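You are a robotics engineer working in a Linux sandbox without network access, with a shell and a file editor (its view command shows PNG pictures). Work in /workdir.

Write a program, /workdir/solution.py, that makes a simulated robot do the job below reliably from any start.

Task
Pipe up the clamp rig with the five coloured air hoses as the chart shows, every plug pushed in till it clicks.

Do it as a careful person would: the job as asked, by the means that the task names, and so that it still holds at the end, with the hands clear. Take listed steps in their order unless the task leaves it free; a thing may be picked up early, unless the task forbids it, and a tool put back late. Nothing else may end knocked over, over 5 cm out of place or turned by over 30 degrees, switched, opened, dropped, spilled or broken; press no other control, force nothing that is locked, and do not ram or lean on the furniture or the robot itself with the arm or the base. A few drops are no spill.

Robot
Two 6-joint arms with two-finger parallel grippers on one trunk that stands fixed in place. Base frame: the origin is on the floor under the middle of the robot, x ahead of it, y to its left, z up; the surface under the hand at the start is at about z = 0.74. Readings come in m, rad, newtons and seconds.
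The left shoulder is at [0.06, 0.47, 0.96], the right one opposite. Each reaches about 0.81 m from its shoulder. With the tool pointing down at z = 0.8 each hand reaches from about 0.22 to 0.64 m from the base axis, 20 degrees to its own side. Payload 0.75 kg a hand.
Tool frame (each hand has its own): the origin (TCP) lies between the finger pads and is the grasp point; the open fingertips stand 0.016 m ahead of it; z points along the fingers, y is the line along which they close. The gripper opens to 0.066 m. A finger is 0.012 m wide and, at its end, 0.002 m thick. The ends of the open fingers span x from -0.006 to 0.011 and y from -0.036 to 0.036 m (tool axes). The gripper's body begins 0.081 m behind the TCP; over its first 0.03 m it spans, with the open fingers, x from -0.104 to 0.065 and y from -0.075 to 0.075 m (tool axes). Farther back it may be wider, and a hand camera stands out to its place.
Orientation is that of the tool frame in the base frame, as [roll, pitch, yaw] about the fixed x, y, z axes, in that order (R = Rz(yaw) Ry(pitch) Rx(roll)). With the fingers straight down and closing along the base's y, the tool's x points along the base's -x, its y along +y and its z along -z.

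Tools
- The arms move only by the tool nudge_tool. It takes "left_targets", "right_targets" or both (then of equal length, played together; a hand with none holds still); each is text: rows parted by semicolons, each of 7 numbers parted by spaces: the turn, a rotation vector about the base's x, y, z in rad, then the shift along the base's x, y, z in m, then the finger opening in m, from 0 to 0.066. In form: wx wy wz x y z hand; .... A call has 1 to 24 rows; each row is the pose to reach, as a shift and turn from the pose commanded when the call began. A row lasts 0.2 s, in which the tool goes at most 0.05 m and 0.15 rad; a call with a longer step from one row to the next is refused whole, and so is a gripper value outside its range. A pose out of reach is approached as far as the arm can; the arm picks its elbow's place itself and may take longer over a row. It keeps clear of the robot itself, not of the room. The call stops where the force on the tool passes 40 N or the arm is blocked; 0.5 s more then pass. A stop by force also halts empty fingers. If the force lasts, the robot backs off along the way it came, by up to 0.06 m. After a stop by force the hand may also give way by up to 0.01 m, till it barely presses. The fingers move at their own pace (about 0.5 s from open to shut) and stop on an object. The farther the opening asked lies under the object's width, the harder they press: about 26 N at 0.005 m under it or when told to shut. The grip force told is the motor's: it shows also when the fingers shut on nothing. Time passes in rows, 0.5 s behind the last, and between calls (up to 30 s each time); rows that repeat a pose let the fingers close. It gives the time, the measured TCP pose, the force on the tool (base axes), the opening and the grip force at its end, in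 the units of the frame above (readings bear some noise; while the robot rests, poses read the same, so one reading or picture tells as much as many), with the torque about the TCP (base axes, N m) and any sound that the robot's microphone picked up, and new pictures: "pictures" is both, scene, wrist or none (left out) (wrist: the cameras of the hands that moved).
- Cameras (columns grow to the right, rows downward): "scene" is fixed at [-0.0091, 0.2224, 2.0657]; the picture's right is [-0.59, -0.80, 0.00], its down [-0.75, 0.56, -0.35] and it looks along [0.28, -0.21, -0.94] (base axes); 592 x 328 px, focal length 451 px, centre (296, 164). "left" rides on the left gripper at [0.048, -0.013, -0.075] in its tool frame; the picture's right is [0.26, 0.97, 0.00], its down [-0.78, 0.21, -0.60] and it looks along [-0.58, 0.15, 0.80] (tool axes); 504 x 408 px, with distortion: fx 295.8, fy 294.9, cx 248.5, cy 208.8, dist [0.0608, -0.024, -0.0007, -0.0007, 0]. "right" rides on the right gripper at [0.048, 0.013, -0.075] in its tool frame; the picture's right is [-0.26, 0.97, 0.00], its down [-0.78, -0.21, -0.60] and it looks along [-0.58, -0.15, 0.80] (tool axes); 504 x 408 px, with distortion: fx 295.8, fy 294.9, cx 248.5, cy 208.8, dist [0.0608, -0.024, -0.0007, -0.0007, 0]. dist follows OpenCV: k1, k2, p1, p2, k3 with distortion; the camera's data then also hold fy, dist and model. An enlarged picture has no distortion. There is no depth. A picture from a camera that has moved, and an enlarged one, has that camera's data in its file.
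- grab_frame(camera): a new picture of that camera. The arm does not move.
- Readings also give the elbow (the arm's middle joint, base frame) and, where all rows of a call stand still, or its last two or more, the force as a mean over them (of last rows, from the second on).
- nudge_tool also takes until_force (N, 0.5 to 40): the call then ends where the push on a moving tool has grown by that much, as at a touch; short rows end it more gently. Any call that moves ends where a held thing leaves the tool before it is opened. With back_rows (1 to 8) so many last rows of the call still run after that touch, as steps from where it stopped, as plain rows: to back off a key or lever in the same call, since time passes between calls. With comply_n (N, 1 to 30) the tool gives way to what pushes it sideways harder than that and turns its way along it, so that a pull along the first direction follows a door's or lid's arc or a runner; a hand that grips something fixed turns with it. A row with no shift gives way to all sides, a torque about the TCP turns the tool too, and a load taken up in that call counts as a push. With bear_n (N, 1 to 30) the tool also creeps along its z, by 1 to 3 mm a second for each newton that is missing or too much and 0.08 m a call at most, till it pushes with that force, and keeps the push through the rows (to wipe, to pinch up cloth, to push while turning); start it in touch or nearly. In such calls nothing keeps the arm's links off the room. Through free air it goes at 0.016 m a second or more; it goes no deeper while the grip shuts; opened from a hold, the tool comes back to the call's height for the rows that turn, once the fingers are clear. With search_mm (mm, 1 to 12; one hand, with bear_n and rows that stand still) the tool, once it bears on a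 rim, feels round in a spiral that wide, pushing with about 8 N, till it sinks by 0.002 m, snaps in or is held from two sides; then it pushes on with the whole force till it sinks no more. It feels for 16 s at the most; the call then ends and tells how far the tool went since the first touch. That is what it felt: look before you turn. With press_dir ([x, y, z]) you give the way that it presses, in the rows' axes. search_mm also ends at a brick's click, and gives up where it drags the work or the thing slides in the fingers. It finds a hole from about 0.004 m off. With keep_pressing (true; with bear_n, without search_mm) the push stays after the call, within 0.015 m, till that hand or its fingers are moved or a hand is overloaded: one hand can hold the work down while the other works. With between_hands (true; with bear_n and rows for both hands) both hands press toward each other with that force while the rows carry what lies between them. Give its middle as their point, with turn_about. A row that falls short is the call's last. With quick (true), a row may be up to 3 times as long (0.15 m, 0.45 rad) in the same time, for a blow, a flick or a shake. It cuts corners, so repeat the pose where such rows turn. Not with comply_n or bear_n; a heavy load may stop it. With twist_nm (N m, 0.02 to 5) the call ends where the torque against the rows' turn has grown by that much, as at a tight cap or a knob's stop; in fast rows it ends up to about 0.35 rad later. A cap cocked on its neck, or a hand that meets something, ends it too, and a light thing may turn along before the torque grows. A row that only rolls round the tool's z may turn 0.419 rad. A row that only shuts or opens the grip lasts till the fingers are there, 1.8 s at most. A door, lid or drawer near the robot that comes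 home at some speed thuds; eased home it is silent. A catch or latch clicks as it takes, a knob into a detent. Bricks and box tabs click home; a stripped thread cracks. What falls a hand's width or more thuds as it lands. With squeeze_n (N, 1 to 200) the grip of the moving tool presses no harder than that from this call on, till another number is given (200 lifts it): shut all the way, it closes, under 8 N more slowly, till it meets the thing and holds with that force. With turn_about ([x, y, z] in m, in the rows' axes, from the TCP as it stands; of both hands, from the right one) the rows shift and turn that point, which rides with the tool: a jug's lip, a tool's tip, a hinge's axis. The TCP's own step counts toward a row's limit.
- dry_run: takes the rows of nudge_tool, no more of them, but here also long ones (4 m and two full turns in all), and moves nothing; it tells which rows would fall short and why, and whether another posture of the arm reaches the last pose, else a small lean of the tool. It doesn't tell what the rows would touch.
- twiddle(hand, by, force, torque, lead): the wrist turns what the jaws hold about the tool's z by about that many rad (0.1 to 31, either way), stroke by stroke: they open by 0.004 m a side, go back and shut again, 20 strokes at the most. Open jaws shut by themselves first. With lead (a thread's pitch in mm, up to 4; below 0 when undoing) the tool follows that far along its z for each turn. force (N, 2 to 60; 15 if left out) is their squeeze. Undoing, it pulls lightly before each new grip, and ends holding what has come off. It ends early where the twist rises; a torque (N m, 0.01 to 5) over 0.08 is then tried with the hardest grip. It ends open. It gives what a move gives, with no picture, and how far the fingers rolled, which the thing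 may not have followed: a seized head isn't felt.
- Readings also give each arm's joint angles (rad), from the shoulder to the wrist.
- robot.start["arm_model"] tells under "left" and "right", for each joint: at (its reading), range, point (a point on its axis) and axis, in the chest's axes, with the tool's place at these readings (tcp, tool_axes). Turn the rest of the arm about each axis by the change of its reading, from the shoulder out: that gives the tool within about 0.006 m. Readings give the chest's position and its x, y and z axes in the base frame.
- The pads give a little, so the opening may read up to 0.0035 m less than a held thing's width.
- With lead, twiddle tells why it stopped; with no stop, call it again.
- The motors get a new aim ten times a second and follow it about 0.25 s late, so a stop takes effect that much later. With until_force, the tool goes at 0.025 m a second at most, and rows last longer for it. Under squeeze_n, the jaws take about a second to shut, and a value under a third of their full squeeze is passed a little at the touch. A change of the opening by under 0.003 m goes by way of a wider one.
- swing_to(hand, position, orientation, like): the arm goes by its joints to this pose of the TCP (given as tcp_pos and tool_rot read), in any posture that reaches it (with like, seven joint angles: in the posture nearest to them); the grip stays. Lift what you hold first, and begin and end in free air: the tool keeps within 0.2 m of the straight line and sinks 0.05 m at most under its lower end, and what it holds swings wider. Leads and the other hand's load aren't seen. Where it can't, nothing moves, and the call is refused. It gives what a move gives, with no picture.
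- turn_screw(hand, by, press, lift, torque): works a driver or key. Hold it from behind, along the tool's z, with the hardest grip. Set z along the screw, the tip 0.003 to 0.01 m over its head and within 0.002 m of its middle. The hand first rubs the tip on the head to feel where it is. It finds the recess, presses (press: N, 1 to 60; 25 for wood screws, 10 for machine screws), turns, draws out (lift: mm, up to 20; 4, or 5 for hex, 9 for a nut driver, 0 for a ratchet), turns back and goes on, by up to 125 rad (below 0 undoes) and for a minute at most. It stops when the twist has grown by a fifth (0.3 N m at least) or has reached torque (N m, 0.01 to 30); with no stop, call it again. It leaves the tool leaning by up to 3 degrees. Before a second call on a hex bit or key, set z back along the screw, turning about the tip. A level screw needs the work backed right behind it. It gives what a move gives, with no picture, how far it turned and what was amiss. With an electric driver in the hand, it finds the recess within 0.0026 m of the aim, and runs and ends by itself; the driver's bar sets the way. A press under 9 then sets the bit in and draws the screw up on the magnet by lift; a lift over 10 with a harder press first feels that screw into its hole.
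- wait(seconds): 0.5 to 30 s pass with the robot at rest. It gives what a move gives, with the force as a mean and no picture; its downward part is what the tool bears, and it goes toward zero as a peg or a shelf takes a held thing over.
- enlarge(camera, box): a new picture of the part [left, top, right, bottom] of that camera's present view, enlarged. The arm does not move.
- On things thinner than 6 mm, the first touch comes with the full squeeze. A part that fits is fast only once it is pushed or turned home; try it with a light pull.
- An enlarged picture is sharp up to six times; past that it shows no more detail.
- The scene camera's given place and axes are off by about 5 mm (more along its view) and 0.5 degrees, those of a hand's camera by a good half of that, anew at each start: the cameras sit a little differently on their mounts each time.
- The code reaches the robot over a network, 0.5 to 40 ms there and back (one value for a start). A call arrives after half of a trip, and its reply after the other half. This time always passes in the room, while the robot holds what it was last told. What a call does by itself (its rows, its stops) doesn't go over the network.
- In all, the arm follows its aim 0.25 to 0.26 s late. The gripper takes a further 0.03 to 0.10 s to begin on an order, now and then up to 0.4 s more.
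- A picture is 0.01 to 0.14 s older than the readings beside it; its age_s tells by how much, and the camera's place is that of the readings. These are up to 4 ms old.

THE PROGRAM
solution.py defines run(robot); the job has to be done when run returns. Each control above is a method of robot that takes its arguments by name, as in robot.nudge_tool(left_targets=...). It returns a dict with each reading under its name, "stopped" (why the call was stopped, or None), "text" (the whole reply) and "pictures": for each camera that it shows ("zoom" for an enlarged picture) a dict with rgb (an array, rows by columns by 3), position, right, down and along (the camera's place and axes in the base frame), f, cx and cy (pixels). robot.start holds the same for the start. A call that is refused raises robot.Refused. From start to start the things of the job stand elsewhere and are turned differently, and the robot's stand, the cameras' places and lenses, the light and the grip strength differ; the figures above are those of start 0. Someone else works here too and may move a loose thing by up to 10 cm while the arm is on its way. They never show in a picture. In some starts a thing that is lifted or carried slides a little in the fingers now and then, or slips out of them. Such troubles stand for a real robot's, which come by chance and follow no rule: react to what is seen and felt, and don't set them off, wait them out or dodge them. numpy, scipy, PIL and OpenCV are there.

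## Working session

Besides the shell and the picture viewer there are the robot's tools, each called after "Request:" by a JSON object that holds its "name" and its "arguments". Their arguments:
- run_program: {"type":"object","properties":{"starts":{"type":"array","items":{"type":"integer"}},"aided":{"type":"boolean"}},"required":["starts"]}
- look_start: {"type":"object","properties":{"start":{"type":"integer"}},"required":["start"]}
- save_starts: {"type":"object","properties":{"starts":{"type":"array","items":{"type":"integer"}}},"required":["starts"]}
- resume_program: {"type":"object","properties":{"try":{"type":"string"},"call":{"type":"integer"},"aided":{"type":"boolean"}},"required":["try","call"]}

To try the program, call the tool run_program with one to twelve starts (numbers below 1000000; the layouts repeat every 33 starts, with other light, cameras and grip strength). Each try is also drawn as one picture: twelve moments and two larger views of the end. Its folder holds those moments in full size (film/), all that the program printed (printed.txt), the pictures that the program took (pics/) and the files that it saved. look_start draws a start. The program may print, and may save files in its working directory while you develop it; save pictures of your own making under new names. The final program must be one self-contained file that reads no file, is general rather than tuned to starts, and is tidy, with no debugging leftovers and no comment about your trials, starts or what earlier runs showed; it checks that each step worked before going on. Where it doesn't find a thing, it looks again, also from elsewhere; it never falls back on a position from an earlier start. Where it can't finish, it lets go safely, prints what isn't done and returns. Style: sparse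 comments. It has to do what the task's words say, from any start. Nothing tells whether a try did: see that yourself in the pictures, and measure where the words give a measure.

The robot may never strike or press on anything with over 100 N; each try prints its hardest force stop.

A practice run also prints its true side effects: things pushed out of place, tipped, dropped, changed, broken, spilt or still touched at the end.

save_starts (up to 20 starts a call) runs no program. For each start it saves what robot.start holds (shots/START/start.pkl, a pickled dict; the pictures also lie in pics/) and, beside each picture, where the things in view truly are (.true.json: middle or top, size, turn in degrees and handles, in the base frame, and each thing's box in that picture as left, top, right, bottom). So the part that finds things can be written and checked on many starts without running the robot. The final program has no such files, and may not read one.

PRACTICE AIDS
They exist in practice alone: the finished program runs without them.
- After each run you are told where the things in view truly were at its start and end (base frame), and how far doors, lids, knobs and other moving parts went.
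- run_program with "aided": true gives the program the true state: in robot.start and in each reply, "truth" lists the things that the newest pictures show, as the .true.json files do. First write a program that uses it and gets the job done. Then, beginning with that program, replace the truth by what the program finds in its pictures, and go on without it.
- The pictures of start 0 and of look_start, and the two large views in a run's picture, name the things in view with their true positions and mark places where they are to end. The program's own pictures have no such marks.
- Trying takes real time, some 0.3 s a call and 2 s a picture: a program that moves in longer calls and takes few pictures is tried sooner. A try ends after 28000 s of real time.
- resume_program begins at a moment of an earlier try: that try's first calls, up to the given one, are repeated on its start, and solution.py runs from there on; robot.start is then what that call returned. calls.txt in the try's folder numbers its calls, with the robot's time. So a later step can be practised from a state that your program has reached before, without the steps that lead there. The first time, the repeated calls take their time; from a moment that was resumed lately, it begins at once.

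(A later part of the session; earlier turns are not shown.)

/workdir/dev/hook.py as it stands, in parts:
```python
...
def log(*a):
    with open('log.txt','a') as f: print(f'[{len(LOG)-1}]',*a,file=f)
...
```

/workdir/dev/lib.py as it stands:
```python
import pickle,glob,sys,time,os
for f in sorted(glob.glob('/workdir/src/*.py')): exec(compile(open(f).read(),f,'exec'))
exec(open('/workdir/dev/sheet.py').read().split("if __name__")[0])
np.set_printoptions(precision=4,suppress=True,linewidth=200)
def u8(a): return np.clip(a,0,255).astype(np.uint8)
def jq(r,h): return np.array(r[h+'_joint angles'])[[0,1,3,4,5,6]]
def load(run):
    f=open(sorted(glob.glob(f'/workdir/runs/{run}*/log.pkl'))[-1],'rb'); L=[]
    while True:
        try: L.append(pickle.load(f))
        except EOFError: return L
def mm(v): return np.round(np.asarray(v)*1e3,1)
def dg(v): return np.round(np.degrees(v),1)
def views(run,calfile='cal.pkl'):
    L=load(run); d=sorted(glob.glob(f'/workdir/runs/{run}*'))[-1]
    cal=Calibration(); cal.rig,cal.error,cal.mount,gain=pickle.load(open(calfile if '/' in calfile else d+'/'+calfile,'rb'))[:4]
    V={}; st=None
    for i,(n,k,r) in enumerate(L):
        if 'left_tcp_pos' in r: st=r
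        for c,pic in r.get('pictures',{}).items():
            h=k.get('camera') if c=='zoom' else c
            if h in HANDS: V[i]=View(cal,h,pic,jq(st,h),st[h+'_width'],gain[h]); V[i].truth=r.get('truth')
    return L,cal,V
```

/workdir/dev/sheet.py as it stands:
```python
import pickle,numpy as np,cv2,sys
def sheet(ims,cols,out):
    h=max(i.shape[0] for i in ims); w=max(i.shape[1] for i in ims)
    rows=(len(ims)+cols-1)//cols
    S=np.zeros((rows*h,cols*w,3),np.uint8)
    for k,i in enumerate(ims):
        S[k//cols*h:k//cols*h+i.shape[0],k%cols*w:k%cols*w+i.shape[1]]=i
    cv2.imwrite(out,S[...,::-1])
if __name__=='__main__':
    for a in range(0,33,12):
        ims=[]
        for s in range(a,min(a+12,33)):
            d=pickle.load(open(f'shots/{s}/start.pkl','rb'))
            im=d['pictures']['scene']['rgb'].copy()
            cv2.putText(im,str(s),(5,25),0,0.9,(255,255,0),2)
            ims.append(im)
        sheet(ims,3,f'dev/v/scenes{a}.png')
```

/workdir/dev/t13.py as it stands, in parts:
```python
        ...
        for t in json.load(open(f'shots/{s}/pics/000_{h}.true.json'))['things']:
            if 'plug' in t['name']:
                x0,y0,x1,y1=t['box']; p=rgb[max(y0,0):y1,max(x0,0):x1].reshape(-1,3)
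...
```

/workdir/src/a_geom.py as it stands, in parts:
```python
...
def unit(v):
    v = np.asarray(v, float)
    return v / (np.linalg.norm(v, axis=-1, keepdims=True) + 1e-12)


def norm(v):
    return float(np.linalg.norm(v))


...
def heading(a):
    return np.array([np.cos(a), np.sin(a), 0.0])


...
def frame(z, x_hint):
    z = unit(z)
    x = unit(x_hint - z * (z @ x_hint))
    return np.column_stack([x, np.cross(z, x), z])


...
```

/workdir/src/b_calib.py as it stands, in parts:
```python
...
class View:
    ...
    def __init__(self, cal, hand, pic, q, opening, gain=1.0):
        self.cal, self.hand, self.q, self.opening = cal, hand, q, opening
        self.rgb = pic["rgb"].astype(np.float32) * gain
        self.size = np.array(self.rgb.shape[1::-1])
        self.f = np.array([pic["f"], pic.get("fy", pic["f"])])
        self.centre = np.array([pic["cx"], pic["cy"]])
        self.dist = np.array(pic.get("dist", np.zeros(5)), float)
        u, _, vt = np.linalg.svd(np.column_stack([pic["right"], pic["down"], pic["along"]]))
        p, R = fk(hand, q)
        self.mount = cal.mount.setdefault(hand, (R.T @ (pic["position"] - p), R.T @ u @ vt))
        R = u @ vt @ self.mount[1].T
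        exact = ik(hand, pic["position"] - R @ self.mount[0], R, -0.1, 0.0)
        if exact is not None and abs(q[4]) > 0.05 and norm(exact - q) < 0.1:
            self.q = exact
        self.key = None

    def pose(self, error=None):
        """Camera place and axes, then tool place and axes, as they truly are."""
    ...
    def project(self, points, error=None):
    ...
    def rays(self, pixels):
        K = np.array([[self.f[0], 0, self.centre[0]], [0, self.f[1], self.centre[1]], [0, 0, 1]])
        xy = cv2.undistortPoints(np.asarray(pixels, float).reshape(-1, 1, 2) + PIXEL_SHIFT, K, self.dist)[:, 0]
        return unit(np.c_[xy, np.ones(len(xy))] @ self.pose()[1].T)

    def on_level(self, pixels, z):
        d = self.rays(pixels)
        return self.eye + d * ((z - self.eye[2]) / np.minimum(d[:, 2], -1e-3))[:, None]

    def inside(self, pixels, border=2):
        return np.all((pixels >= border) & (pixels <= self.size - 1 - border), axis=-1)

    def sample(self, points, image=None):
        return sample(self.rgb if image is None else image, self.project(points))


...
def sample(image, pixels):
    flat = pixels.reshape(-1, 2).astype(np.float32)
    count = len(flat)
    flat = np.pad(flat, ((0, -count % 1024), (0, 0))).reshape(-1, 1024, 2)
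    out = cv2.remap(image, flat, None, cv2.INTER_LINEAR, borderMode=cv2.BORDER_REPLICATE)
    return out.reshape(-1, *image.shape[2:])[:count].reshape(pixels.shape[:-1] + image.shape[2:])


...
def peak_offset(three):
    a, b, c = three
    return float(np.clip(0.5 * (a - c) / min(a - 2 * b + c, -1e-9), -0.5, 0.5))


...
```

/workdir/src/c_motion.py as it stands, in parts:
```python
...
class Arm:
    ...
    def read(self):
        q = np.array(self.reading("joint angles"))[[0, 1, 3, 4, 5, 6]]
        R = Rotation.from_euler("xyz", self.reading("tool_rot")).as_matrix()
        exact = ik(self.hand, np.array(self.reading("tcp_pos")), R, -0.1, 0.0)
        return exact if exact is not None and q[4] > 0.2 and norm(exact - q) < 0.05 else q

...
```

View /workdir/dev/v/s.png

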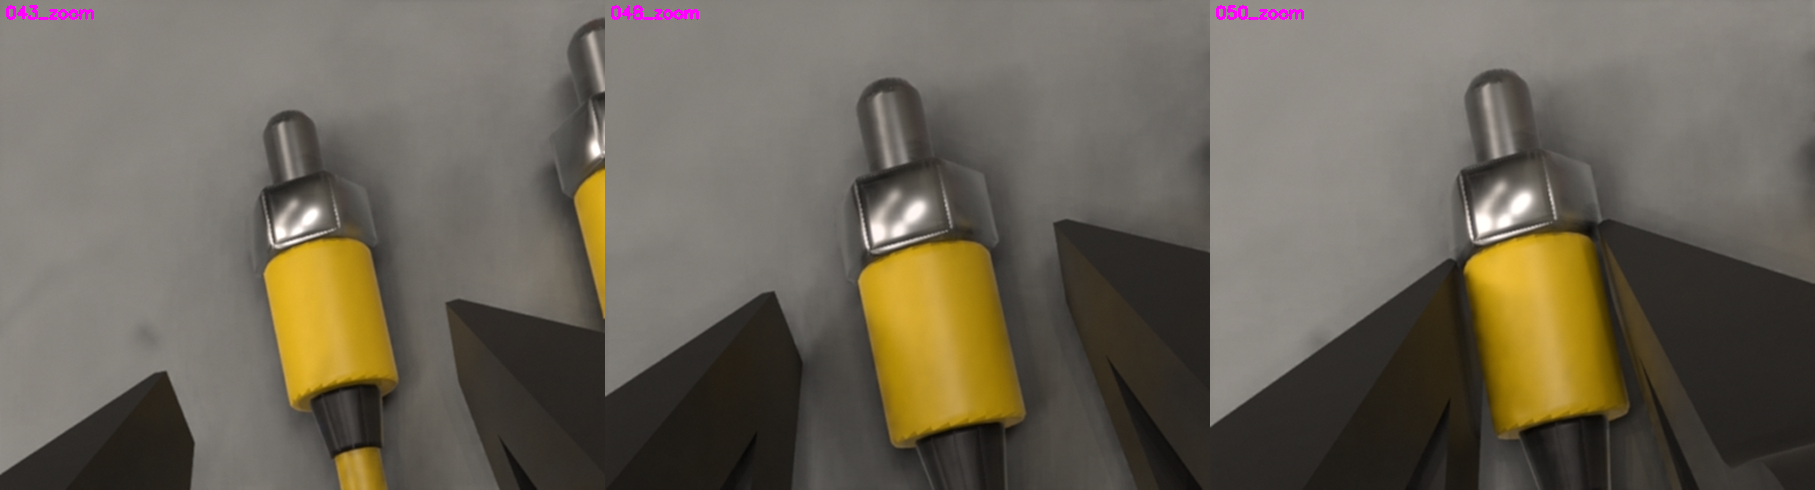

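```bash
cd /workdir; sed -i "s/if 'plug' in t\['name'\]:/if 'plug' in t['name'] and 'box' in t:/" dev/t13.py; python3 dev/t13.py
```

```text
gain 66 [[0.92, 0.9, 0.9], [1.09, 1.09, 1.1], [1.4, 1.33, 1.41]]
blue 57 [[51.68, 104.17, 200.58], [62.12, 115.09, 218.53], [91.21, 138.35, 240.78]]
   hsv [[218.37, 220.0, 221.22], [0.62, 0.71, 0.75], [0.79, 0.86, 0.94]]
green 57 [[56.96, 135.58, 79.92], [66.67, 155.3, 91.15], [85.43, 169.98, 105.96]]
   hsv [[134.73, 136.2, 137.26], [0.48, 0.56, 0.62], [0.53, 0.61, 0.67]]
red 47 [[181.56, 61.79, 56.74], [198.09, 73.63, 68.44], [216.54, 92.81, 88.91]]
   hsv [[1.32, 2.16, 2.8], [0.57, 0.64, 0.71], [0.71, 0.78, 0.85]]
yellow 52 [[194.78, 159.42, 42.9], [222.77, 185.67, 61.26], [235.75, 196.78, 74.8]]
   hsv [[44.94, 45.83, 47.29], [0.68, 0.72, 0.79], [0.76, 0.87, 0.92]]
white 36 [[210.59, 203.31, 195.84], [241.26, 232.83, 224.53], [273.03, 263.87, 258.89]]
   hsv [[13.73, 27.5, 35.64], [0.04, 0.06, 0.08], [0.83, 0.95, 1.07]]
167
```

View /workdir/dev/v/s.png

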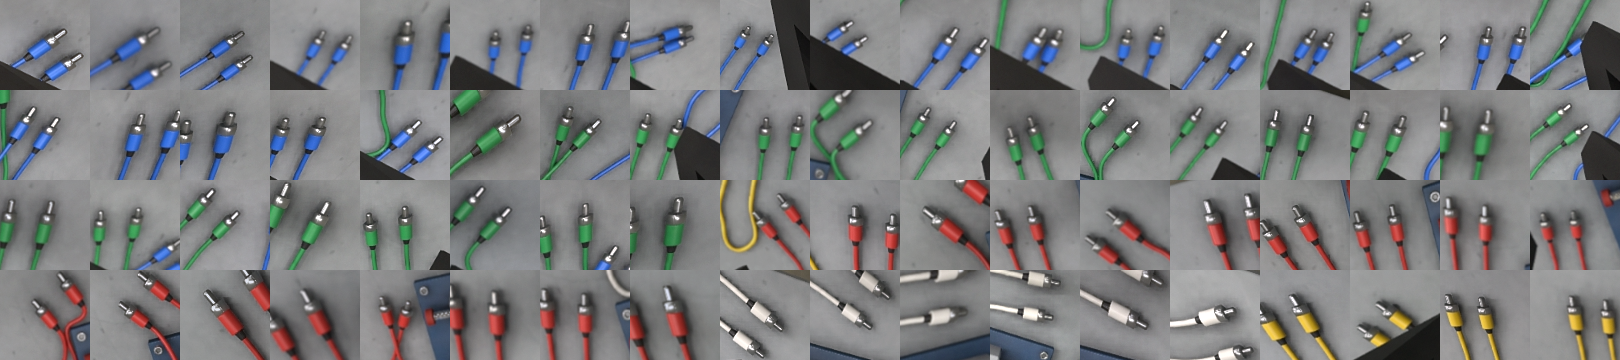

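```bash
cd /workdir; mv src/d_survey.py src/f_survey.py; cat > src/d_plugs.py <<'E'

# ---------------------------------------------------------------- finding plugs

PAINT = {"red": (198, 70, 65), "blue": (60, 113, 218), "yellow": (222, 184, 56), "green": (65, 155, 90),
         "white": (238, 232, 225)}

# A plug along its axis, from its middle toward the tip (m), and its radii.
TIP, SHOULDER, NUT, TAIL, BOOT = 0.020, 0.008, -0.001, -0.0215, -0.029
STEM_R, BODY_R, BOOT_R, HOSE_R = 0.00365, 0.00735, 0.0047, 0.0032


class Plug:
    def __init__(self, centre, axis, score=0.0):
        self.centre, self.axis, self.score = np.asarray(centre, float), unit(axis), score

    def at(self, along):
        return self.centre + along * self.axis

    def placed(self, p, R):
        """From the frame with this pose to the room's."""
        return Plug(p + R @ self.centre, R @ self.axis, self.score)

    def within(self, p, R):
        return Plug((self.centre - p) @ R, self.axis @ R, self.score)


def tone(rgb):
    """Log brightness and two numbers for the hue, scaled so that 1 is a plain difference."""
    rgb = np.asarray(rgb, np.float32)
    top = rgb.max(-1) + 12
    r, g, b = np.moveaxis(rgb, -1, 0)
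    return np.stack([np.log(top) / 0.3, (r - (g + b) / 2) / top / 0.16, 0.866 * (g - b) / top / 0.16], -1)


def paint(tones, colour):
    """How well these tones fit a hose colour, 0 to 1."""
    hue = tone(PAINT[colour])[1:]
    if colour == "white":
        return np.exp(-((tones[..., 1:] - hue) ** 2).sum(-1) / 1.2) * np.clip((tones[..., 0] - 13.6) / 1.5, 0, 1)
    along = tones[..., 1:] @ hue / (hue @ hue)
    across = tones[..., 1:] @ [-hue[1], hue[0]] / (hue @ hue) / np.maximum(along, 0.1)
    return np.clip(along * 1.6 - 0.25, 0, 1) * np.exp(-(across / 0.24) ** 2)


def tones_of(view):
    if view.tones is None:
        view.tones = tone(cv2.GaussianBlur(view.rgb, (0, 0), 0.6))
    return view.tones


def facing(centres, axes, eye):
    """For each plug: its axis, its side, its front toward the eye, and the axis as the eye sees it."""
    sight = unit(eye - centres)
    side = unit(np.cross(axes, sight))
    return np.stack([axes, side, np.cross(side, axes), np.cross(sight, side)], -2)


def patches():
    def row(along, across, radius=0.0):
        return [(t, a, np.sqrt(max(radius ** 2 - a * a, 0)), 0) for t in along for a in across]

    groups = {"body": row((-0.005, -0.011, -0.018), (-0.004, 0, 0.004), BODY_R),
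              "beside": row((-0.006, -0.016), (-0.0105, 0.0105)) + row((-0.026,), (-0.008, 0.008)),
              "boot": row((-0.0255,), (-0.002, 0.002), 0.003), "nut": row((0.0035,), (-0.005, 0, 0.005), BODY_R),
              "hose": row((-0.034,), (0,))}
    ends = np.cumsum([len(g) for g in groups.values()])
    return np.concatenate(list(groups.values())), {k: slice(e - len(g), e) for (k, g), e in zip(groups.items(), ends)}


def outline():
    """Stretches of a plug's outline: points, outward normals, weights. Sides come first, in pairs."""
    k = np.linspace(0, 1, 5)[:, None]
    stretches = []
    for t0, r0, t1, r1, weight in ((-0.003, BODY_R, -0.010, BODY_R, 1.0), (-0.012, BODY_R, -0.0195, BODY_R, 1.0),
                                   (-0.0235, 0.0043, -0.028, 0.0034, 0.6), (0.0105, STEM_R, 0.016, STEM_R, 0.7)):
        for s in (-1, 1):
            stretches.append(((1 - k) * [t0, s * r0, 0, 0] + k * [t1, s * r1, 0, 0], 0 * k + [0, s, 0, 0], weight))
    for t, r, spans, weight in ((NUT, BODY_R, ((0.6, 1.4), (1.74, 2.54)), 1.0), (TAIL, BOOT_R, ((0.9, 2.24),), 1.0),
                                (BOOT, HOSE_R, ((0.9, 2.24),), 0.8)):
        for a0, a1 in spans:
            a = a0 + k * (a1 - a0)
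            stretches.append((np.c_[0 * k + t, r * np.cos(a), r * np.sin(a), 0 * k], 0 * k + [0, 0, 0, 1], weight))
    a = 0.9 + k * 1.34
    normals = np.c_[0 * k, np.cos(a), 0 * k, np.sin(a)]
    stretches.append((normals * STEM_R + [TIP - STEM_R, 0, 0, 0], normals, 0.6))
    return [np.array(x) for x in zip(*stretches)]


PATCHES, PATCH = patches()
EDGES, EDGE_NORMALS, EDGE_WEIGHTS = outline()
SIDES, TAIL_EDGE = 8, 10


def edge_points(view, centres, axes):
    basis = facing(centres, axes, view.eye)[:, None]
    points = centres[:, None, None] + EDGES @ basis
    hidden = ((view.eye - centres) * axes).sum(-1) > 0
    points[:, TAIL_EDGE] += (hidden * (BODY_R - BOOT_R))[:, None, None] * basis[:, :, 2]
    return points, EDGE_NORMALS @ basis


def patch_score(view, colour, centres, axes):
    """How much the areas where these plugs would lie look like a plug, about 0 to 1."""
    pixels = view.project(centres[:, None] + PATCHES @ facing(centres, axes, view.eye))
    tones = sample(tones_of(view), pixels)
    body = tones[:, PATCH["body"]].mean(1)
    alike = np.exp(-0.5 * (((tones - body[:, None]) * [0.8, 1, 1]) ** 2).sum(-1))
    part = {name: alike[:, at].mean(1) for name, at in PATCH.items()}
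    dark = np.clip((body[:, 0] - tones[:, PATCH["boot"], 0].mean(1)) / 2.5, 0, 1)
    shape = part["body"] * (0.3 + 0.7 * dark) * (1 - 0.6 * part["beside"]) * (1 - 0.6 * part["nut"]) * (0.7 + 0.3 * part["hose"])
    return paint(body, colour) * shape * view.inside(pixels).all(1)


def edge_score(view, centres, axes, spread):
    points, normals = edge_points(view, centres, axes)
    spread = max(spread, 0.7 * np.median(view.depth(centres)) / view.f[0])
    step = (view.sample(points + spread * normals, tones_of(view)) - view.sample(points - spread * normals, tones_of(view)))
    strength = np.linalg.norm(step.mean(2), axis=-1)
    strength -= 0.5 * np.sqrt(step.var(2).sum(-1))
    return np.tanh(np.maximum(strength, 0) ** 0.7 * 0.6) @ EDGE_WEIGHTS / EDGE_WEIGHTS.sum()


def plug_score(views, colour, centres, axes, spread=None):
    scores = np.array([patch_score(v, colour, centres, axes) for v in views])
    if spread:
        scores = np.sqrt(scores) * np.array([edge_score(v, centres, axes, spread) for v in views])
    return scores.mean(0)


def improve(views, colour, plug, shift=0.003, swing=0.2, rounds=12, count=220):
    """The best-looking pose near this one, by a narrowing random search."""
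    rng = np.random.default_rng(0)
    across = frame(plug.axis, plug.axis[[1, 2, 0]] + [0.3, -0.2, 0.1])[:, :2].T
    middle = plug.at(-0.011)
    mean, cov = np.zeros(5), np.diag(np.array([shift] * 3 + [swing] * 2) ** 2)
    for k in range(rounds):
        x = np.vstack([mean, rng.multivariate_normal(mean, cov, count)])
        axes = unit(plug.axis + x[:, 3:] @ across)
        centres = middle + x[:, :3] + 0.011 * axes
        score = plug_score(views, colour, centres, axes, max(0.0005, 0.0018 * 0.8 ** k))
        best = x[np.argsort(-score)[:count // 8]]
        cov = 0.3 * cov + 0.7 * (best - mean).T @ (best - mean) / len(best)
        mean = best.mean(0)
    i = score.argmax()
    return Plug(centres[i], axes[i], score[i])


def polish(views, plug, prior=None):
    """Least-squares fit of the outline to the nearest edges; `prior` gives further residuals for a plug."""
    sights = []
    for reach in (0.0012, 0.0007):
        sights = []
        for view in views:
            points, normals = (x[0] for x in edge_points(view, plug.centre[None], plug.axis[None]))
            pixel = view.depth(plug.centre) / view.f[0]
            if pixel <= 0:
                continue
            step = max(0.0001, pixel / 2)
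            offsets = np.arange(-int(max(reach / step, 4)) - 2, int(max(reach / step, 4)) + 3) * step
            profile = view.sample(points + offsets[:, None, None, None] * normals, view.rgb).mean(2)
            level = profile.max(-1).mean(0) + 25
            slope = np.linalg.norm(profile[4:] - profile[:-4], axis=-1) / level
            weighted = slope * np.exp(-0.5 * (offsets[2:-2, None] / offsets[-3]) ** 2)
            for j, i in enumerate(weighted.argmax(0)):
                if 0 < i < len(slope) - 1 and slope[i, j] > 0.03 and view.inside(view.project(points[j])).all():
                    found = offsets[i + 2] + step * peak_offset(slope[i - 1:i + 2, j])
                    at = view.project(points[j] + found * normals[j])
                    way = unit(view.project(points[j] + (found + pixel) * normals[j]) - at)
                    sigma = (0.3 + 0.00006 / pixel) * (1 + 0.08 / slope[i, j]) / EDGE_WEIGHTS[j]
                    sights.append((view, j, at, way / sigma, pixel))
        start, across = plug, frame(plug.axis, plug.axis[[1, 2, 0]] + [0.3, -0.2, 0.1])[:, :2].T

        def moved(x):
            return Plug(start.centre + x[:3], start.axis + x[3:5] @ across, start.score)

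        def residuals(x):
            p, out = moved(x), [x[:3] / 0.004, x[3:5] / 0.15, x[5:] / 0.0002]
            for view, swell in zip(views, x[5:]):
                points, normals = (e[0] for e in edge_points(view, p.centre[None], p.axis[None]))
                points[:4] += swell * normals[:4]
                pixels = view.project(points)
                out.append([((pixels[j] - at) * way).sum(1).mean() for v, j, at, way, _ in sights if v is view])
            return np.concatenate(out + ([prior(p)] if prior else []))

        plug = moved(least_squares(residuals, np.zeros(5 + len(views)), loss="cauchy", f_scale=1.5,
                                   x_scale=[0.001] * 3 + [0.03] * 2 + [0.0002] * len(views), max_nfev=15).x)
    return plug


def anchors(view, colour, depth, count=10):
    """Pixels that may be the middle of a plug's body or of its boot, each with that place along the plug."""
    tones, scale = tones_of(view), view.f[0] / depth
    painted = paint(tones, colour).astype(np.float32)

    def blob(image, radius):
        return cv2.GaussianBlur(image, (0, 0), radius * scale) - cv2.GaussianBlur(image, (0, 0), 2.2 * radius * scale)

    near = cv2.GaussianBlur(painted, (0, 0), 0.008 * scale)
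    bodies = blob(painted * tones[..., 0] if colour == "white" else painted, 0.0048)
    for response, along in ((bodies, -0.011), (np.minimum(-blob(tones[..., 0], 0.0025), 1.5) * near, -0.0255)):
        size = int(0.012 * scale) | 1
        v, u = np.nonzero((response == cv2.dilate(response, np.ones((size, size)))) & (response > 0.03))
        for i in np.argsort(-response[v, u])[:count * (4 if colour == "white" else 1)]:
            yield np.array([u[i], v[i]], float), along


def find_plugs(views, colour, low, high, keep=4):
    """The plugs of this colour that the pictures show in the box from `low` to `high`, the clearest first."""
    low, high = np.asarray(low, float), np.asarray(high, float)
    leads = []
    angles = np.linspace(0, 2 * np.pi, 30, endpoint=False)
    for view in views:
        depth = np.clip(view.depth((low + high) / 2), 0.09, 0.4)
        for pixel, along in anchors(view, colour, depth):
            ray = view.rays([pixel])[0]
            points = view.eye + np.arange(0.06, 0.6, 0.003)[:, None] * ray
            points = points[np.all((points > low) & (points < high), axis=1)]
            if not len(points):
                continue
            x, y, _ = frame(ray, view.pose()[1][:, 0]).T
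            flat = np.cos(angles)[:, None] * x + np.sin(angles)[:, None] * y
            tries = np.array([(p, unit(f + t * ray), f) for p in points[np.linspace(0, len(points) - 1, 3).astype(int)]
                              for f in flat for t in (-0.7, 0.0, 0.7)])
            score = patch_score(view, colour, tries[:, 0] - along * tries[:, 1], tries[:, 1])
            leads.append((score.max(), points, tries[score.argmax(), 2], ray, along))
    rough = []
    for _, points, flat, ray, along in sorted(leads, key=lambda lead: -lead[0])[:8 * keep]:
        axes = np.tile([unit(flat + t * ray) for t in np.tan(np.linspace(-1.0, 1.0, 9))], (len(points), 1))
        centres = np.repeat(points, 9, axis=0) - along * axes
        score = plug_score(views, colour, centres, axes, 0.002)
        rough.append(Plug(centres[score.argmax()], axes[score.argmax()], score.max()))
    plugs = distinct([improve(views, colour, plug) for plug in distinct(rough, 0.007)[:keep]])
    return [plug for plug in plugs if plug.score > 0.15]


def distinct(plugs, gap=0.012):
    kept = []
    for plug in sorted(plugs, key=lambda p: -p.score):
        if all(norm(plug.at(-0.011) - other.at(-0.011)) > gap for other in kept):
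            kept.append(plug)
    return kept
E
python3 - <<'E'
import re
p='/workdir/src/b_calib.py'; s=open(p).read()
s=s.replace("        self.key = None\n\n    def pose","        self.key = self.tones = None\n\n    def pose")
open(p,'w').write(s)
E
cat >> dev/lib.py <<'E'
def draw(v,plugs,size=None,scale=1):
    im=u8(v.rgb).copy()
    im=cv2.resize(im,None,fx=scale,fy=scale,interpolation=cv2.INTER_CUBIC)
    for p in plugs:
        P=v.project(edge_points(v,p.centre[None],p.axis[None])[0][0])
        for s in P: cv2.polylines(im,[np.round(((s+.5)*scale-.5)*16).astype(np.int32)],False,(255,0,255),1,cv2.LINE_AA,4)
    if size:
        c=(v.project(plugs[0].at(-.005))*scale).astype(int); im=np.pad(im,((size,size),(size,size),(0,0)))
        c=np.clip(c,0,v.size*scale).astype(int); im=im[c[1]+size//2:c[1]+size//2+size,c[0]+size//2:c[0]+size//2+size].copy()
    return im
E
cat > dev/t14.py <<'E'
exec(open('/workdir/dev/lib.py').read())
L,cal,V=views('009'); print(list(V))
tr=[t for t in L[0][2]['truth'] if t['name']=='yellow hose plug']; print(tr[0]['centre'],tr[0]['yaw'],tr[1]['centre'],tr[1]['yaw'])
ks=[k for k in V if k>28]
ims=[]
for use in ([ks[0]],[ks[1]],[ks[2]],[ks[3]],ks[:4]):
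    vs=[V[k] for k in use]; t=time.time()
    P=find_plugs(vs,'yellow',[.25,-.5,.735],[.4,-.3,.8]); t1=time.time()-t
    for p in P:
        q=polish(vs,p); print(use,round(p.score,2),mm(p.centre),mm(q.centre),dg(np.arctan2(q.axis[1],q.axis[0])),dg(q.axis[2]),round(t1,1),round(time.time()-t,1))
    if len(use)==1: ims.append(draw(vs[0],[polish(vs,p) for p in P]))
sheet(ims,4,'dev/v/s.png')
E
python3 dev/t14.py
```

```text
[0, 6, 8, 10, 12, 14, 17, 19, 21, 23, 25, 27, 33, 34, 38, 39, 41, 47, 52, 56, 59, 62, 65, 67, 70]
[0.323, -0.422, 0.747] 147.0 [0.346, -0.387, 0.747] 148.0
[33] 0.63 [ 321.9 -420.6  744.5] [ 321.4 -420.5  742.7] 146.9 7.7 1.6 1.7
[33] 0.53 [ 344.8 -384.3  743.9] [ 345.8 -385.8  746.3] 148.8 5.0 1.6 1.8
[34] 0.69 [ 321.6 -420.5  743.7] [ 322.  -420.6  744.5] 147.4 3.5 1.4 1.6
[34] 0.35 [ 339.9 -427.9  773.8] [ 340.3 -428.1  773.6] -172.2 -51.0 1.4 1.8
[34] 0.23 [ 328.8 -423.8  748.4] [ 329.9 -424.2  751.4] 122.0 -44.4 1.4 2.0
[38] 0.66 [ 322.8 -421.1  745.2] [ 322.6 -421.1  744.1] 147.0 7.0 1.5 1.6
[38] 0.43 [ 350.3 -386.2  740.6] [ 350.3 -385.3  738.4] 122.1 -43.6 1.5 1.8
[38] 0.33 [ 334.1 -425.6  760.5] [ 335.5 -426.4  762.5] 100.1 -51.2 1.5 2.0
[39] 0.42 [ 338.9 -431.4  743.2] [ 337.8 -430.7  741.7] -33.5 -30.7 0.9 1.0
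[33, 34, 38, 39] 0.47 [ 321.7 -420.6  743.9] [ 321.4 -420.5  742.4] 147.2 6.1 6.6 7.6
```

```bash
cd /workdir; cat > dev/t15.py <<'E'
exec(open('/workdir/dev/lib.py').read())
L,cal,V=views('009')
p=Plug([.323,-.421,.7475],heading(np.radians(147.2)))
ims=[]
for k in (34,39):
    v=V[k]
    q=polish([v],improve([V[34]],'yellow',p),lambda x:np.array([x.axis[2]/.002]))
    for i in range(3): q=polish([v],q,lambda x:np.array([x.axis[2]/.002]))
    print(mm(q.centre),dg(q.axis)); ims.append(draw(v,[q],900,2))
sheet(ims,2,'dev/v/s.png')
E
python3 dev/t15.py
```

```text
[ 322.2 -420.8  743.7] [-48.4  30.7  -0. ]
[ 322.3 -420.7  745.5] [-48.6  30.4  -0. ]
```

View /workdir/dev/v/s.png

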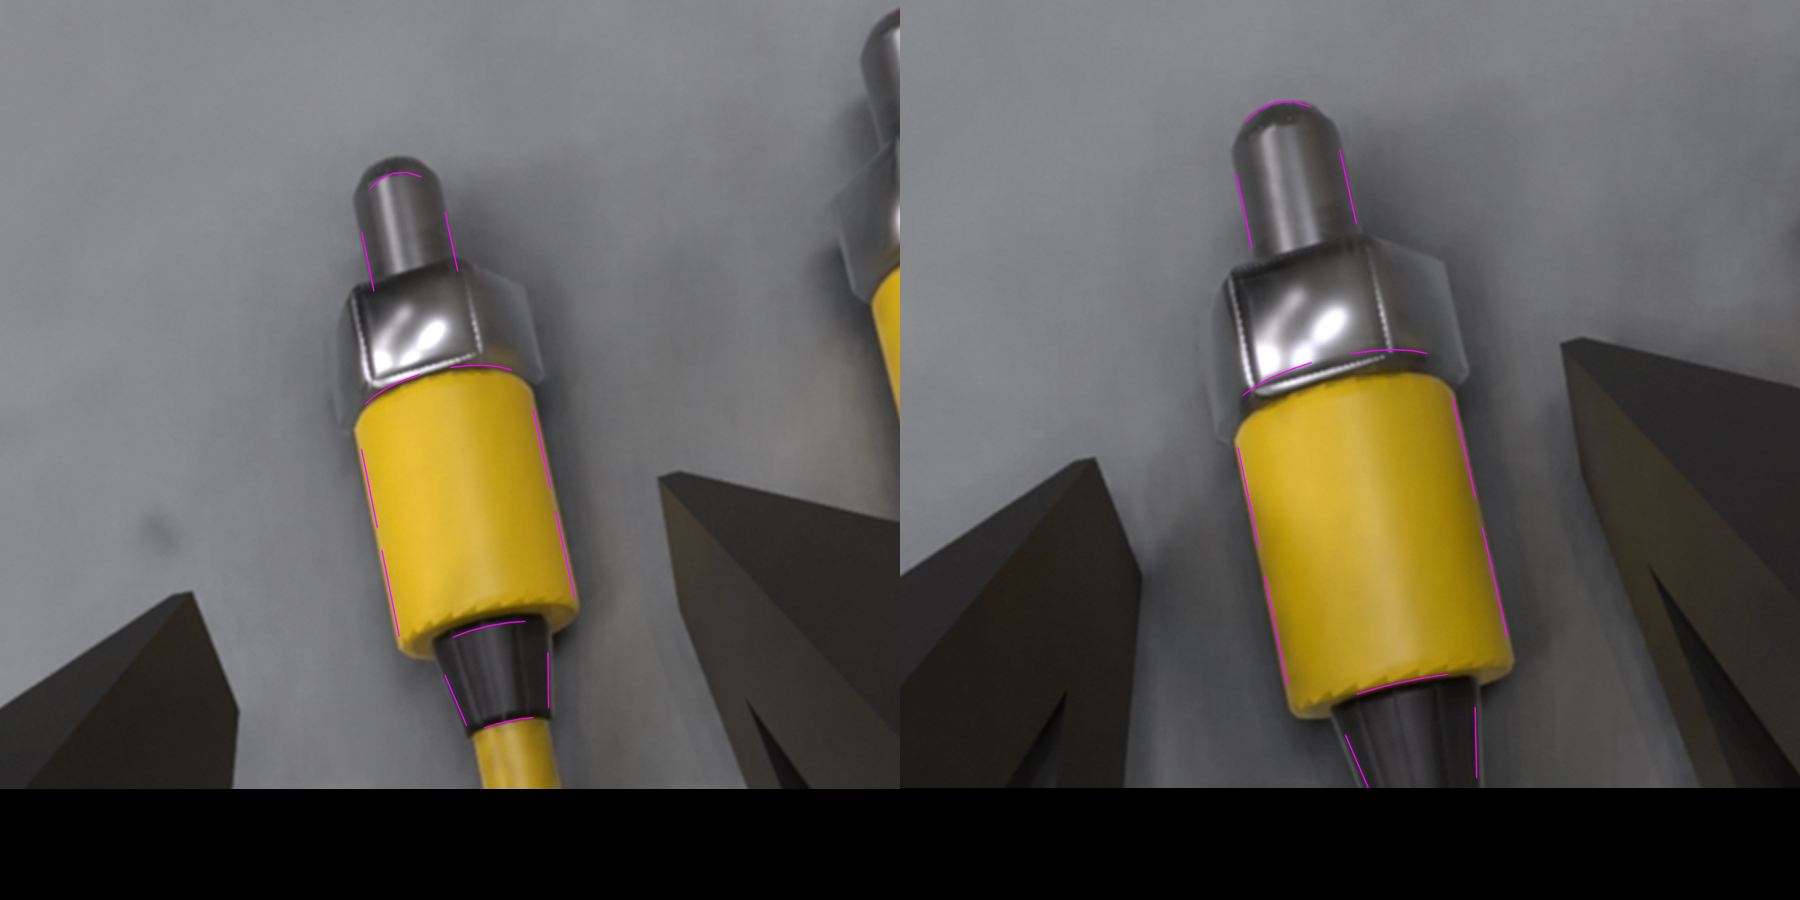

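```bash
cd /workdir; cat > dev/t15.py <<'E'
exec(open('/workdir/dev/lib.py').read())
L,cal,V=views('009')
d=heading(np.radians(147.6))
ims=[]
for k in (34,39):
    v=V[k]; c0=np.array([.3223,-.4207,.7445]); c=v.on_level([v.project(c0)],.7475)[0]
    B=facing(c[None],d[None],v.eye)[0]
    def prof(P): return v.sample(P)
    def edges(P,xs,n=4):
        I=prof(P).mean(0); g=np.linalg.norm(I[4:]-I[:-4],axis=-1); 
        pk=[i for i in range(1,len(g)-1) if g[i]>g[i-1] and g[i]>=g[i+1]]; pk=sorted(pk,key=lambda i:-g[i])[:n]
        return sorted((round(xs[i+2]*1e3,2),int(g[i])) for i in pk)
    a=np.arange(-.012,.012,.00005)
    print(k,mm(c),dg(np.arccos(unit(v.eye-c)@d)),v.depth(c))
    for t in (-.005,-.012,-.018,-.0235,-.028,-.032,.012,.015):
        print('  t',t,edges(c+(t+np.linspace(-.0007,.0007,5))[:,None,None]*d+a[None,:,None]*B[1],a))
    for name,r,t0,t1 in (('nut',.0075,-.005,.002),('tail',.005,-.025,-.018),('boot',.003,-.033,-.026),('tip',0,.017,.025)):
        ts=np.arange(t0,t1,.00005); print('  ',name,edges(c+r*B[2]+np.linspace(-.0005,.0005,5)[:,None,None]*B[1]+ts[None,:,None]*d,ts))
    g=c+np.arange(.024,-.036,-.00008)[:,None,None]*d+np.arange(-.012,.012,.00008)[None,:,None]*B[1]
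    ims.append(u8(v.sample(g)*1.3))
sheet(ims,2,'dev/v/s.png')
E
python3 dev/t15.py
```

```text
34 [ 323.6 -421.2  747.5] 113.5 0.12076895154962579
  t -0.005 [(np.float64(-7.45), 71), (np.float64(1.4), 6), (np.float64(7.25), 58), (np.float64(10.3), 6)]
  t -0.012 [(np.float64(-7.45), 68), (np.float64(1.5), 7), (np.float64(7.3), 52), (np.float64(9.8), 6)]
  t -0.018 [(np.float64(-7.45), 67), (np.float64(-3.9), 8), (np.float64(-2.65), 10), (np.float64(7.3), 52)]
  t -0.0235 [(np.float64(-4.25), 28), (np.float64(-3.05), 18), (np.float64(4.0), 30), (np.float64(4.45), 18)]
  t -0.028 [(np.float64(-3.55), 30), (np.float64(-2.95), 15), (np.float64(-0.55), 17), (np.float64(3.3), 28)]
  t -0.032 [(np.float64(-3.1), 54), (np.float64(-1.9), 17), (np.float64(0.45), 16), (np.float64(2.65), 21)]
  t 0.012 [(np.float64(-3.75), 22), (np.float64(-1.65), 42), (np.float64(-0.85), 32), (np.float64(0.75), 21)]
  t 0.015 [(np.float64(-3.85), 34), (np.float64(-1.6), 44), (np.float64(-0.75), 36), (np.float64(3.5), 22)]
   nut [(np.float64(-1.9), 76), (np.float64(-1.4), 165), (np.float64(-1.0), 154), (np.float64(-0.35), 66)]
   tail [(np.float64(-21.1), 37), (np.float64(-20.6), 37), (np.float64(-20.0), 61), (np.float64(-19.1), 15)]
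   boot [(np.float64(-31.5), 2), (np.float64(-29.1), 10), (np.float64(-28.45), 98), (np.float64(-27.7), 28)]
   tip [(np.float64(18.4), 2), (np.float64(19.45), 25), (np.float64(20.95), 53), (np.float64(24.35), 2)]
39 [ 323.3 -421.   747.5] 108.9 0.09770035075784518
  t -0.005 [(np.float64(-7.45), 84), (np.float64(1.3), 7), (np.float64(1.8), 7), (np.float64(7.3), 51)]
  t -0.012 [(np.float64(-7.4), 60), (np.float64(-6.65), 9), (np.float64(1.45), 8), (np.float64(7.25), 31)]
  t -0.018 [(np.float64(-7.4), 61), (np.float64(1.4), 9), (np.float64(1.7), 6), (np.float64(7.3), 47)]
  t -0.0235 [(np.float64(-4.6), 22), (np.float64(-4.25), 27), (np.float64(-3.1), 15), (np.float64(4.15), 29)]
  t -0.028 [(np.float64(-4.15), 24), (np.float64(-3.15), 15), (np.float64(3.35), 31), (np.float64(3.75), 15)]
  t -0.032 [(np.float64(-5.4), 15), (np.float64(-5.0), 24), (np.float64(-4.0), 15), (np.float64(2.45), 30)]
  t 0.012 [(np.float64(-3.75), 19), (np.float64(-1.8), 39), (np.float64(-1.1), 29), (np.float64(0.65), 33)]
  t 0.015 [(np.float64(-3.8), 36), (np.float64(-1.75), 40), (np.float64(-0.9), 25), (np.float64(0.7), 22)]
   nut [(np.float64(-2.3), 75), (np.float64(-1.8), 152), (np.float64(-1.45), 157), (np.float64(0.25), 50)]
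   tail [(np.float64(-21.8), 2), (np.float64(-21.45), 40), (np.float64(-20.7), 76), (np.float64(-19.7), 18)]
   boot [(np.float64(-30.45), 2), (np.float64(-30.3), 2), (np.float64(-29.0), 1), (np.float64(-26.65), 3)]
   tip [(np.float64(17.15), 2), (np.float64(18.55), 34), (np.float64(20.2), 61), (np.float64(20.65), 3)]
```

```bash
cd /workdir; python3 - <<'E'
p='/workdir/src/d_plugs.py'; s=open(p).read()
s=s.replace("""TIP, SHOULDER, NUT, TAIL, BOOT = 0.020, 0.008, -0.001, -0.0215, -0.029
STEM_R, BODY_R, BOOT_R, HOSE_R = 0.00365, 0.00735, 0.0047, 0.0032""","""TIP, SHOULDER, NUT, TAIL, BOOT = 0.020, 0.008, -0.002, -0.020, -0.0283
STEM_R, BODY_R, BOOT_R, HOSE_R = 0.00365, 0.0073, 0.00465, 0.003""")
s=s.replace("row((-0.005, -0.011, -0.018), (-0.004, 0, 0.004), BODY_R)","row((-0.005, -0.011, -0.017), (-0.004, 0, 0.004), BODY_R)")
s=s.replace("row((-0.026,), (-0.008, 0.008))","row((-0.025,), (-0.008, 0.008))").replace("row((-0.0255,), (-0.002, 0.002), 0.003), \"nut\": row((0.0035,)","row((-0.0243,), (-0.002, 0.002), 0.0035), \"nut\": row((0.003,)").replace("row((-0.034,), (0,))","row((-0.033,), (0,))").replace("-0.0255)):","-0.0243)):")
a=s.index("def outline():"); b=s.index("def edge_points")
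s=s[:a]+'''def outline():
    """Stretches of a plug's outline: points, outward normals, weights, and what lies inside."""
    k = np.linspace(0, 1, 5)[:, None]
    stretches = []
    for t0, r0, t1, r1, weight, kind in ((-0.004, BODY_R, -0.010, BODY_R, 1.0, "body"), (-0.012, BODY_R, -0.018, BODY_R, 1.0, "body"),
                                         (-0.0225, 0.00425, -0.027, 0.00355, 0.6, "boot"), (0.011, STEM_R, 0.016, STEM_R, 0.7, "steel")):
        for s in (-1, 1):
            stretches.append(((1 - k) * [t0, s * r0, 0, 0] + k * [t1, s * r1, 0, 0], 0 * k + [0, s, 0, 0], weight, kind))
    for t, r, a0, a1, way in ((NUT, BODY_R, 0.6, 1.4, 1), (NUT, BODY_R, 1.74, 2.54, 1), (TAIL, BOOT_R, 0.9, 2.24, -1), (BOOT, HOSE_R, 0.9, 2.24, 1)):
        a = a0 + k * (a1 - a0)
        stretches.append((np.c_[0 * k + t, r * np.cos(a), r * np.sin(a), 0 * k], 0 * k + [0, 0, 0, way], 1.0, "paint"))
    a = 1.1 + k * 0.94
    normals = np.c_[0 * k, np.cos(a), 0 * k, np.sin(a)]
    stretches.append((normals * STEM_R + [TIP - STEM_R, 0, 0, 0], normals, 0.6, "steel"))
    return [np.array(x) for x in zip(*stretches)]


PATCHES, PATCH = patches()
EDGES, EDGE_NORMALS, EDGE_WEIGHTS, EDGE_KINDS = outline()
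TAIL_EDGE = 10


def contrast(inner, outer, colour):
    """How strongly each stretch of the outline stands out in the way it should."""
    step = (inner - outer) / (np.maximum(inner, outer).max(-1, keepdims=True) + 25)
    hue = unit(np.ones(3) if colour == "white" else PAINT[colour] - np.mean(PAINT[colour]))
    painted, plain = step @ hue * (1.0 if colour == "white" else 1.7), np.linalg.norm(step, axis=-1)
    body = plain if colour == "white" else painted
    return np.select([EDGE_KINDS == "paint", EDGE_KINDS == "body", EDGE_KINDS == "boot"], [painted, body, -1.7 * step.mean(-1)], plain)


'''+s[b:]
a=s.index("def edge_score"); b=s.index("def plug_score")
s=s[:a]+'''def edge_score(view, colour, centres, axes, spread):
    points, normals = edge_points(view, centres, axes)
    spread = max(spread, 0.9 * np.median(view.depth(centres)) / view.f[0])
    inner, outer = (view.sample(points + way * spread * normals).mean(2) for way in (-1, 1))
    return np.tanh(np.maximum(contrast(inner, outer, colour), 0) ** 0.7 * 1.5) @ EDGE_WEIGHTS / EDGE_WEIGHTS.sum()


'''+s[b:]
s=s.replace("edge_score(v, centres, axes, spread)","edge_score(v, colour, centres, axes, spread)")
s=s.replace("view.inside(pixels).all(1)","view.inside(pixels[:, PATCH[\"body\"]]).all(1)")
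s=s.replace("def polish(views, plug, prior=None):","def polish(views, colour, plug, prior=None):").replace("    sights = []\n    for reach","    for reach")
s=s.replace("""            profile = view.sample(points + offsets[:, None, None, None] * normals, view.rgb).mean(2)
            level = profile.max(-1).mean(0) + 25
            slope = np.linalg.norm(profile[4:] - profile[:-4], axis=-1) / level
""","""            profile = view.sample(points + offsets[:, None, None, None] * normals).mean(2)
            level = profile.max(-1, keepdims=True)
            slope = contrast(profile[:-4], profile[4:], colour)
            slope *= (np.maximum(level[:-4], level[4:])[..., 0] + 25) / (level.mean(0)[:, 0] + 25)
""")
open(p,'w').write(s)
E
sed -i "s/polish(vs,p)/polish(vs,'yellow',p)/g" dev/t14.py; cat >> dev/t14.py <<'E'
ims=[]
for run in ('009','012'):
    L,cal,V=views(run,'/workdir/runs/009_start15/cal.pkl')
    for k,v in V.items():
        if not .013<v.opening<.02 or k==0: continue
        _,_,p,R=v.pose()
        P=improve([v],'yellow',Plug([.003+.008*.72,0,.009+.008*.69],[.72,0,.69]).placed(p,R),.002,.08)
        pr=lambda x:np.array([(x.centre-p)@R[:,1]/.001,x.axis@R[:,1]/.02])
        Q=polish([v],'yellow',P,pr); a=Q.within(p,R); b=P.within(p,R)
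        print(run,k,int(v.f[0]),round(P.score,2),mm(b.at(TIP)),mm(a.at(TIP)),dg(np.arctan2(a.axis[0],a.axis[2])),dg(a.axis[1]),mm(Q.centre),[(t['centre'],t['tilt']) for t in v.truth or [] if 'yellow hose p' in t['name']][:1])
        if k in (41,47,9,20): ims.append(draw(v,[Q],450,2))
sheet(ims,4,'dev/v/s.png')
E
python3 dev/t14.py
```

```text
[0, 6, 8, 10, 12, 14, 17, 19, 21, 23, 25, 27, 33, 34, 38, 39, 41, 47, 52, 56, 59, 62, 65, 67, 70]
[0.323, -0.422, 0.747] 147.0 [0.346, -0.387, 0.747] 148.0
[33] 0.66 [ 323.8 -421.3  748.9] [ 323.7 -421.3  748.5] 147.5 0.5 1.5 1.6
[33] 0.54 [ 346.2 -387.1  749.5] [ 346.2 -386.9  749.2] 147.3 -0.2 1.5 1.8
[34] 0.74 [ 323.5 -421.3  748.2] [ 323.7 -421.3  748.4] 147.6 0.4 1.5 1.6
[34] 0.5 [ 334.6 -427.2  766.8] [ 334.1 -427.   765.3] 149.1 -29.7 1.5 1.8
[38] 0.66 [ 323.9 -421.4  748.2] [ 323.8 -421.3  748.1] 147.7 -0.1 1.5 1.6
[38] 0.45 [ 347.2 -383.4  738.2] [ 348.  -384.9  740.4] 136.1 -28.6 1.5 1.7
[39] 0.56 [ 323.3 -421.3  747.3] [ 324.2 -421.5  749.1] 147.8 -0.7 1.1 1.3
[39] 0.34 [ 325.5 -416.7  727.3] [ 325.2 -416.4  725.4] 75.7 -27.9 1.1 1.4
[33, 34, 38, 39] 0.65 [ 323.7 -421.4  748.2] [ 323.9 -421.4  748.6] 147.7 -0.0 7.0 7.7
[33, 34, 38, 39] 0.3 [ 334.3 -428.2  760.5] [ 334.8 -428.2  761. ] -148.0 -44.2 7.0 8.4
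009 41 743 0.54 [22.9 -0.  28.3] [22.8  0.3 27.3] 44.9 -0.2 [ 323.6 -420.2  749.1] [([0.323, -0.421, 0.748], 90)]
009 47 295 0.65 [23.   0.2 27.6] [22.9  0.2 27.7] 46.8 0.1 [516.6 -82.9 840.9] [([0.519, -0.085, 0.841], 1)]
009 52 295 0.61 [22.7  0.1 28. ] [22.9  0.  27.7] 47.0 -0.1 [517.9 -80.7 819.1] [([0.52, -0.083, 0.82], 0)]
009 56 295 0.63 [25.4  0.3 25.1] [24.9  0.6 25.7] 51.4 0.6 [517.5 -81.5 814.4] [([0.521, -0.083, 0.815], 0)]
009 59 295 0.64 [23.6  0.4 26.8] [23.3  0.4 27.4] 48.5 0.2 [520.3 -79.5 811.2] [([0.523, -0.082, 0.812], 1)]
009 62 295 0.6 [26.1  0.3 23. ] [25.2  0.4 24.4] 56.9 0.1 [522.4 -77.7 811.1] [([0.525, -0.08, 0.812], 9)]
009 65 295 0.58 [21.3 -1.  26.5] [20.2 -0.8 29. ] 64.4 -0.5 [533.2 -68.5 809.2] [([0.529, -0.076, 0.811], 25)]
009 67 295 0.57 [21.7 -1.  25.8] [20.1 -0.9 29.2] 64.5 -0.5 [533.3 -68.4 809.2] [([0.529, -0.076, 0.811], 25)]
012 2 295 0.6 [25.3 -0.  25.1] [25.  -0.  25.6] 52.0 -0.6 [516.5 -83.1 818.7] [([0.52, -0.084, 0.819], 2)]
012 8 895 0.0 [23.   0.8 28.1] [22.9 -0.1 28.5] 45.0 -0.0 [516.3 -82.1 823.2] [([0.519, -0.084, 0.824], 2)]
012 9 295 0.6 [22.9 -0.3 27.7] [23.3 -0.1 27.4] 48.1 -0.8 [514.6 -82.5 821. ] [([0.517, -0.085, 0.822], 2)]
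012 10 295 0.61 [28.5  0.6 21.1] [27.9  0.6 21.9] 57.6 0.1 [510.9 -84.7 819.5] [([0.517, -0.085, 0.82], 2)]
012 11 295 0.62 [24.2  0.2 26.4] [23.7  0.1 27. ] 49.0 -0.4 [513.2 -82.4 816.2] [([0.516, -0.085, 0.817], 2)]
012 12 295 0.63 [25.5  0.3 25. ] [25.7  0.4 24.8] 53.4 -0.1 [511.6 -83.4 813.9] [([0.515, -0.085, 0.815], 2)]
012 13 295 0.62 [23.5 -0.  27.1] [23.6  0.  27.2] 49.0 -0.5 [513.  -82.4 811.8] [([0.516, -0.085, 0.813], 2)]
012 14 295 0.62 [23.1 -0.2 27.6] [23.  -0.1 27.7] 47.6 -0.7 [513.4 -82.3 811.3] [([0.516, -0.085, 0.812], 2)]
012 15 295 0.63 [23.1 -0.1 27.6] [23.1 -0.  27.6] 47.9 -0.6 [513.7 -81.9 811.2] [([0.516, -0.084, 0.812], 2)]
012 16 295 0.62 [23.  -0.  27.4] [22.9 -0.1 27.7] 47.5 -0.8 [514.3 -81.7 810.8] [([0.517, -0.084, 0.811], 2)]
012 17 295 0.58 [20.1 -1.1 29.9] [19.1 -1.1 30. ] 35.9 -3.0 [515.2 -82.6 806.8] [([0.517, -0.085, 0.806], 3)]
012 18 295 0.57 [19.6 -1.3 30.1] [18.3 -1.2 30.2] 33.7 -3.3 [515.  -82.8 806.4] [([0.517, -0.085, 0.806], 3)]
012 19 295 0.58 [24.2 -0.6 26.9] [27.3  0.2 23.3] 55.4 -0.6 [512.2 -85.1 804.8] [([0.517, -0.085, 0.806], 3)]
012 20 295 0.55 [24.3 -0.2 26.7] [27.2  0.5 23.4] 55.2 -0.1 [512.3 -84.7 803.2] [([0.517, -0.085, 0.804], 3)]
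012 21 295 0.56 [24.2 -0.6 26.7] [27.3  0.4 23. ] 55.7 -0.2 [512.5 -84.7 800.6] [([0.517, -0.085, 0.801], 2)]
012 22 295 0.56 [26.4  0.2 23.8] [27.4  0.6 22.5] 56.2 0.3 [512.7 -84.7 799.4] [([0.518, -0.085, 0.8], 1)]
012 23 295 0.57 [22.4 -0.5 27.9] [25.7  0.5 24.4] 53.1 0.4 [513.9 -83.9 799.2] [([0.518, -0.085, 0.8], 1)]
012 24 295 0.57 [25.2  0.5 25. ] [26.5  0.7 23.5] 54.6 0.5 [513.4 -84.6 799.2] [([0.518, -0.085, 0.8], 1)]
012 25 295 0.57 [24.   0.2 25.8] [25.8  0.7 23.8] 53.8 0.6 [513.5 -84.5 799.2] [([0.518, -0.085, 0.8], 1)]
012 26 295 0.57 [20.9 -0.3 28.3] [24.5  0.5 24.7] 51.7 0.4 [514.2 -84.  799.3] [([0.518, -0.085, 0.8], 1)]
012 27 295 0.57 [24.3  0.8 24.4] [25.   0.8 23.6] 53.4 1.0 [513.7 -84.1 799.1] [([0.518, -0.085, 0.8], 0)]
012 28 295 0.57 [19.7 -0.4 28. ] [22.9  0.5 24.9] 50.5 0.7 [514.5 -83.6 799.1] [([0.518, -0.085, 0.8], 1)]
012 29 295 0.56 [21.2  0.4 26.4] [23.1  0.6 24.5] 51.1 0.9 [514.3 -83.8 799. ] [([0.518, -0.085, 0.8], 1)]
012 30 295 0.55 [19.8  0.3 22.4] [19.5  0.8 22.7] 49.6 1.4 [514.2 -83.9 799. ] [([0.518, -0.085, 0.8], 0)]
012 31 891 0.24 [12.2 -0.9 30.2] [16.8 -0.7 27. ] 48.0 -0.6 [517.9 -81.3 798. ] [([0.518, -0.085, 0.8], 0)]
```

```bash
cd /workdir; cat > dev/t15.py <<'E'
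exec(open('/workdir/dev/lib.py').read())
ims=[]
L,cal,V=views('012','/workdir/runs/009_start15/cal.pkl')
for k in (9,10,12,17):
    v=V[k]; _,_,p,R=v.pose()
    P=improve([v],'yellow',Plug([.003+.008*.72,0,.009+.008*.69],[.72,0,.69]).placed(p,R),.002,.08)
    pr=lambda x:np.array([(x.centre-p)@R[:,1]/.001,x.axis@R[:,1]/.02])
    Q=polish([v],'yellow',P,pr); v.rgb*=1.4
    ims.append(draw(v,[Q],800,4)[:,200:600])
sheet(ims,4,'dev/v/s.png')
E
python3 dev/t15.py
```

```text
(no output)
```

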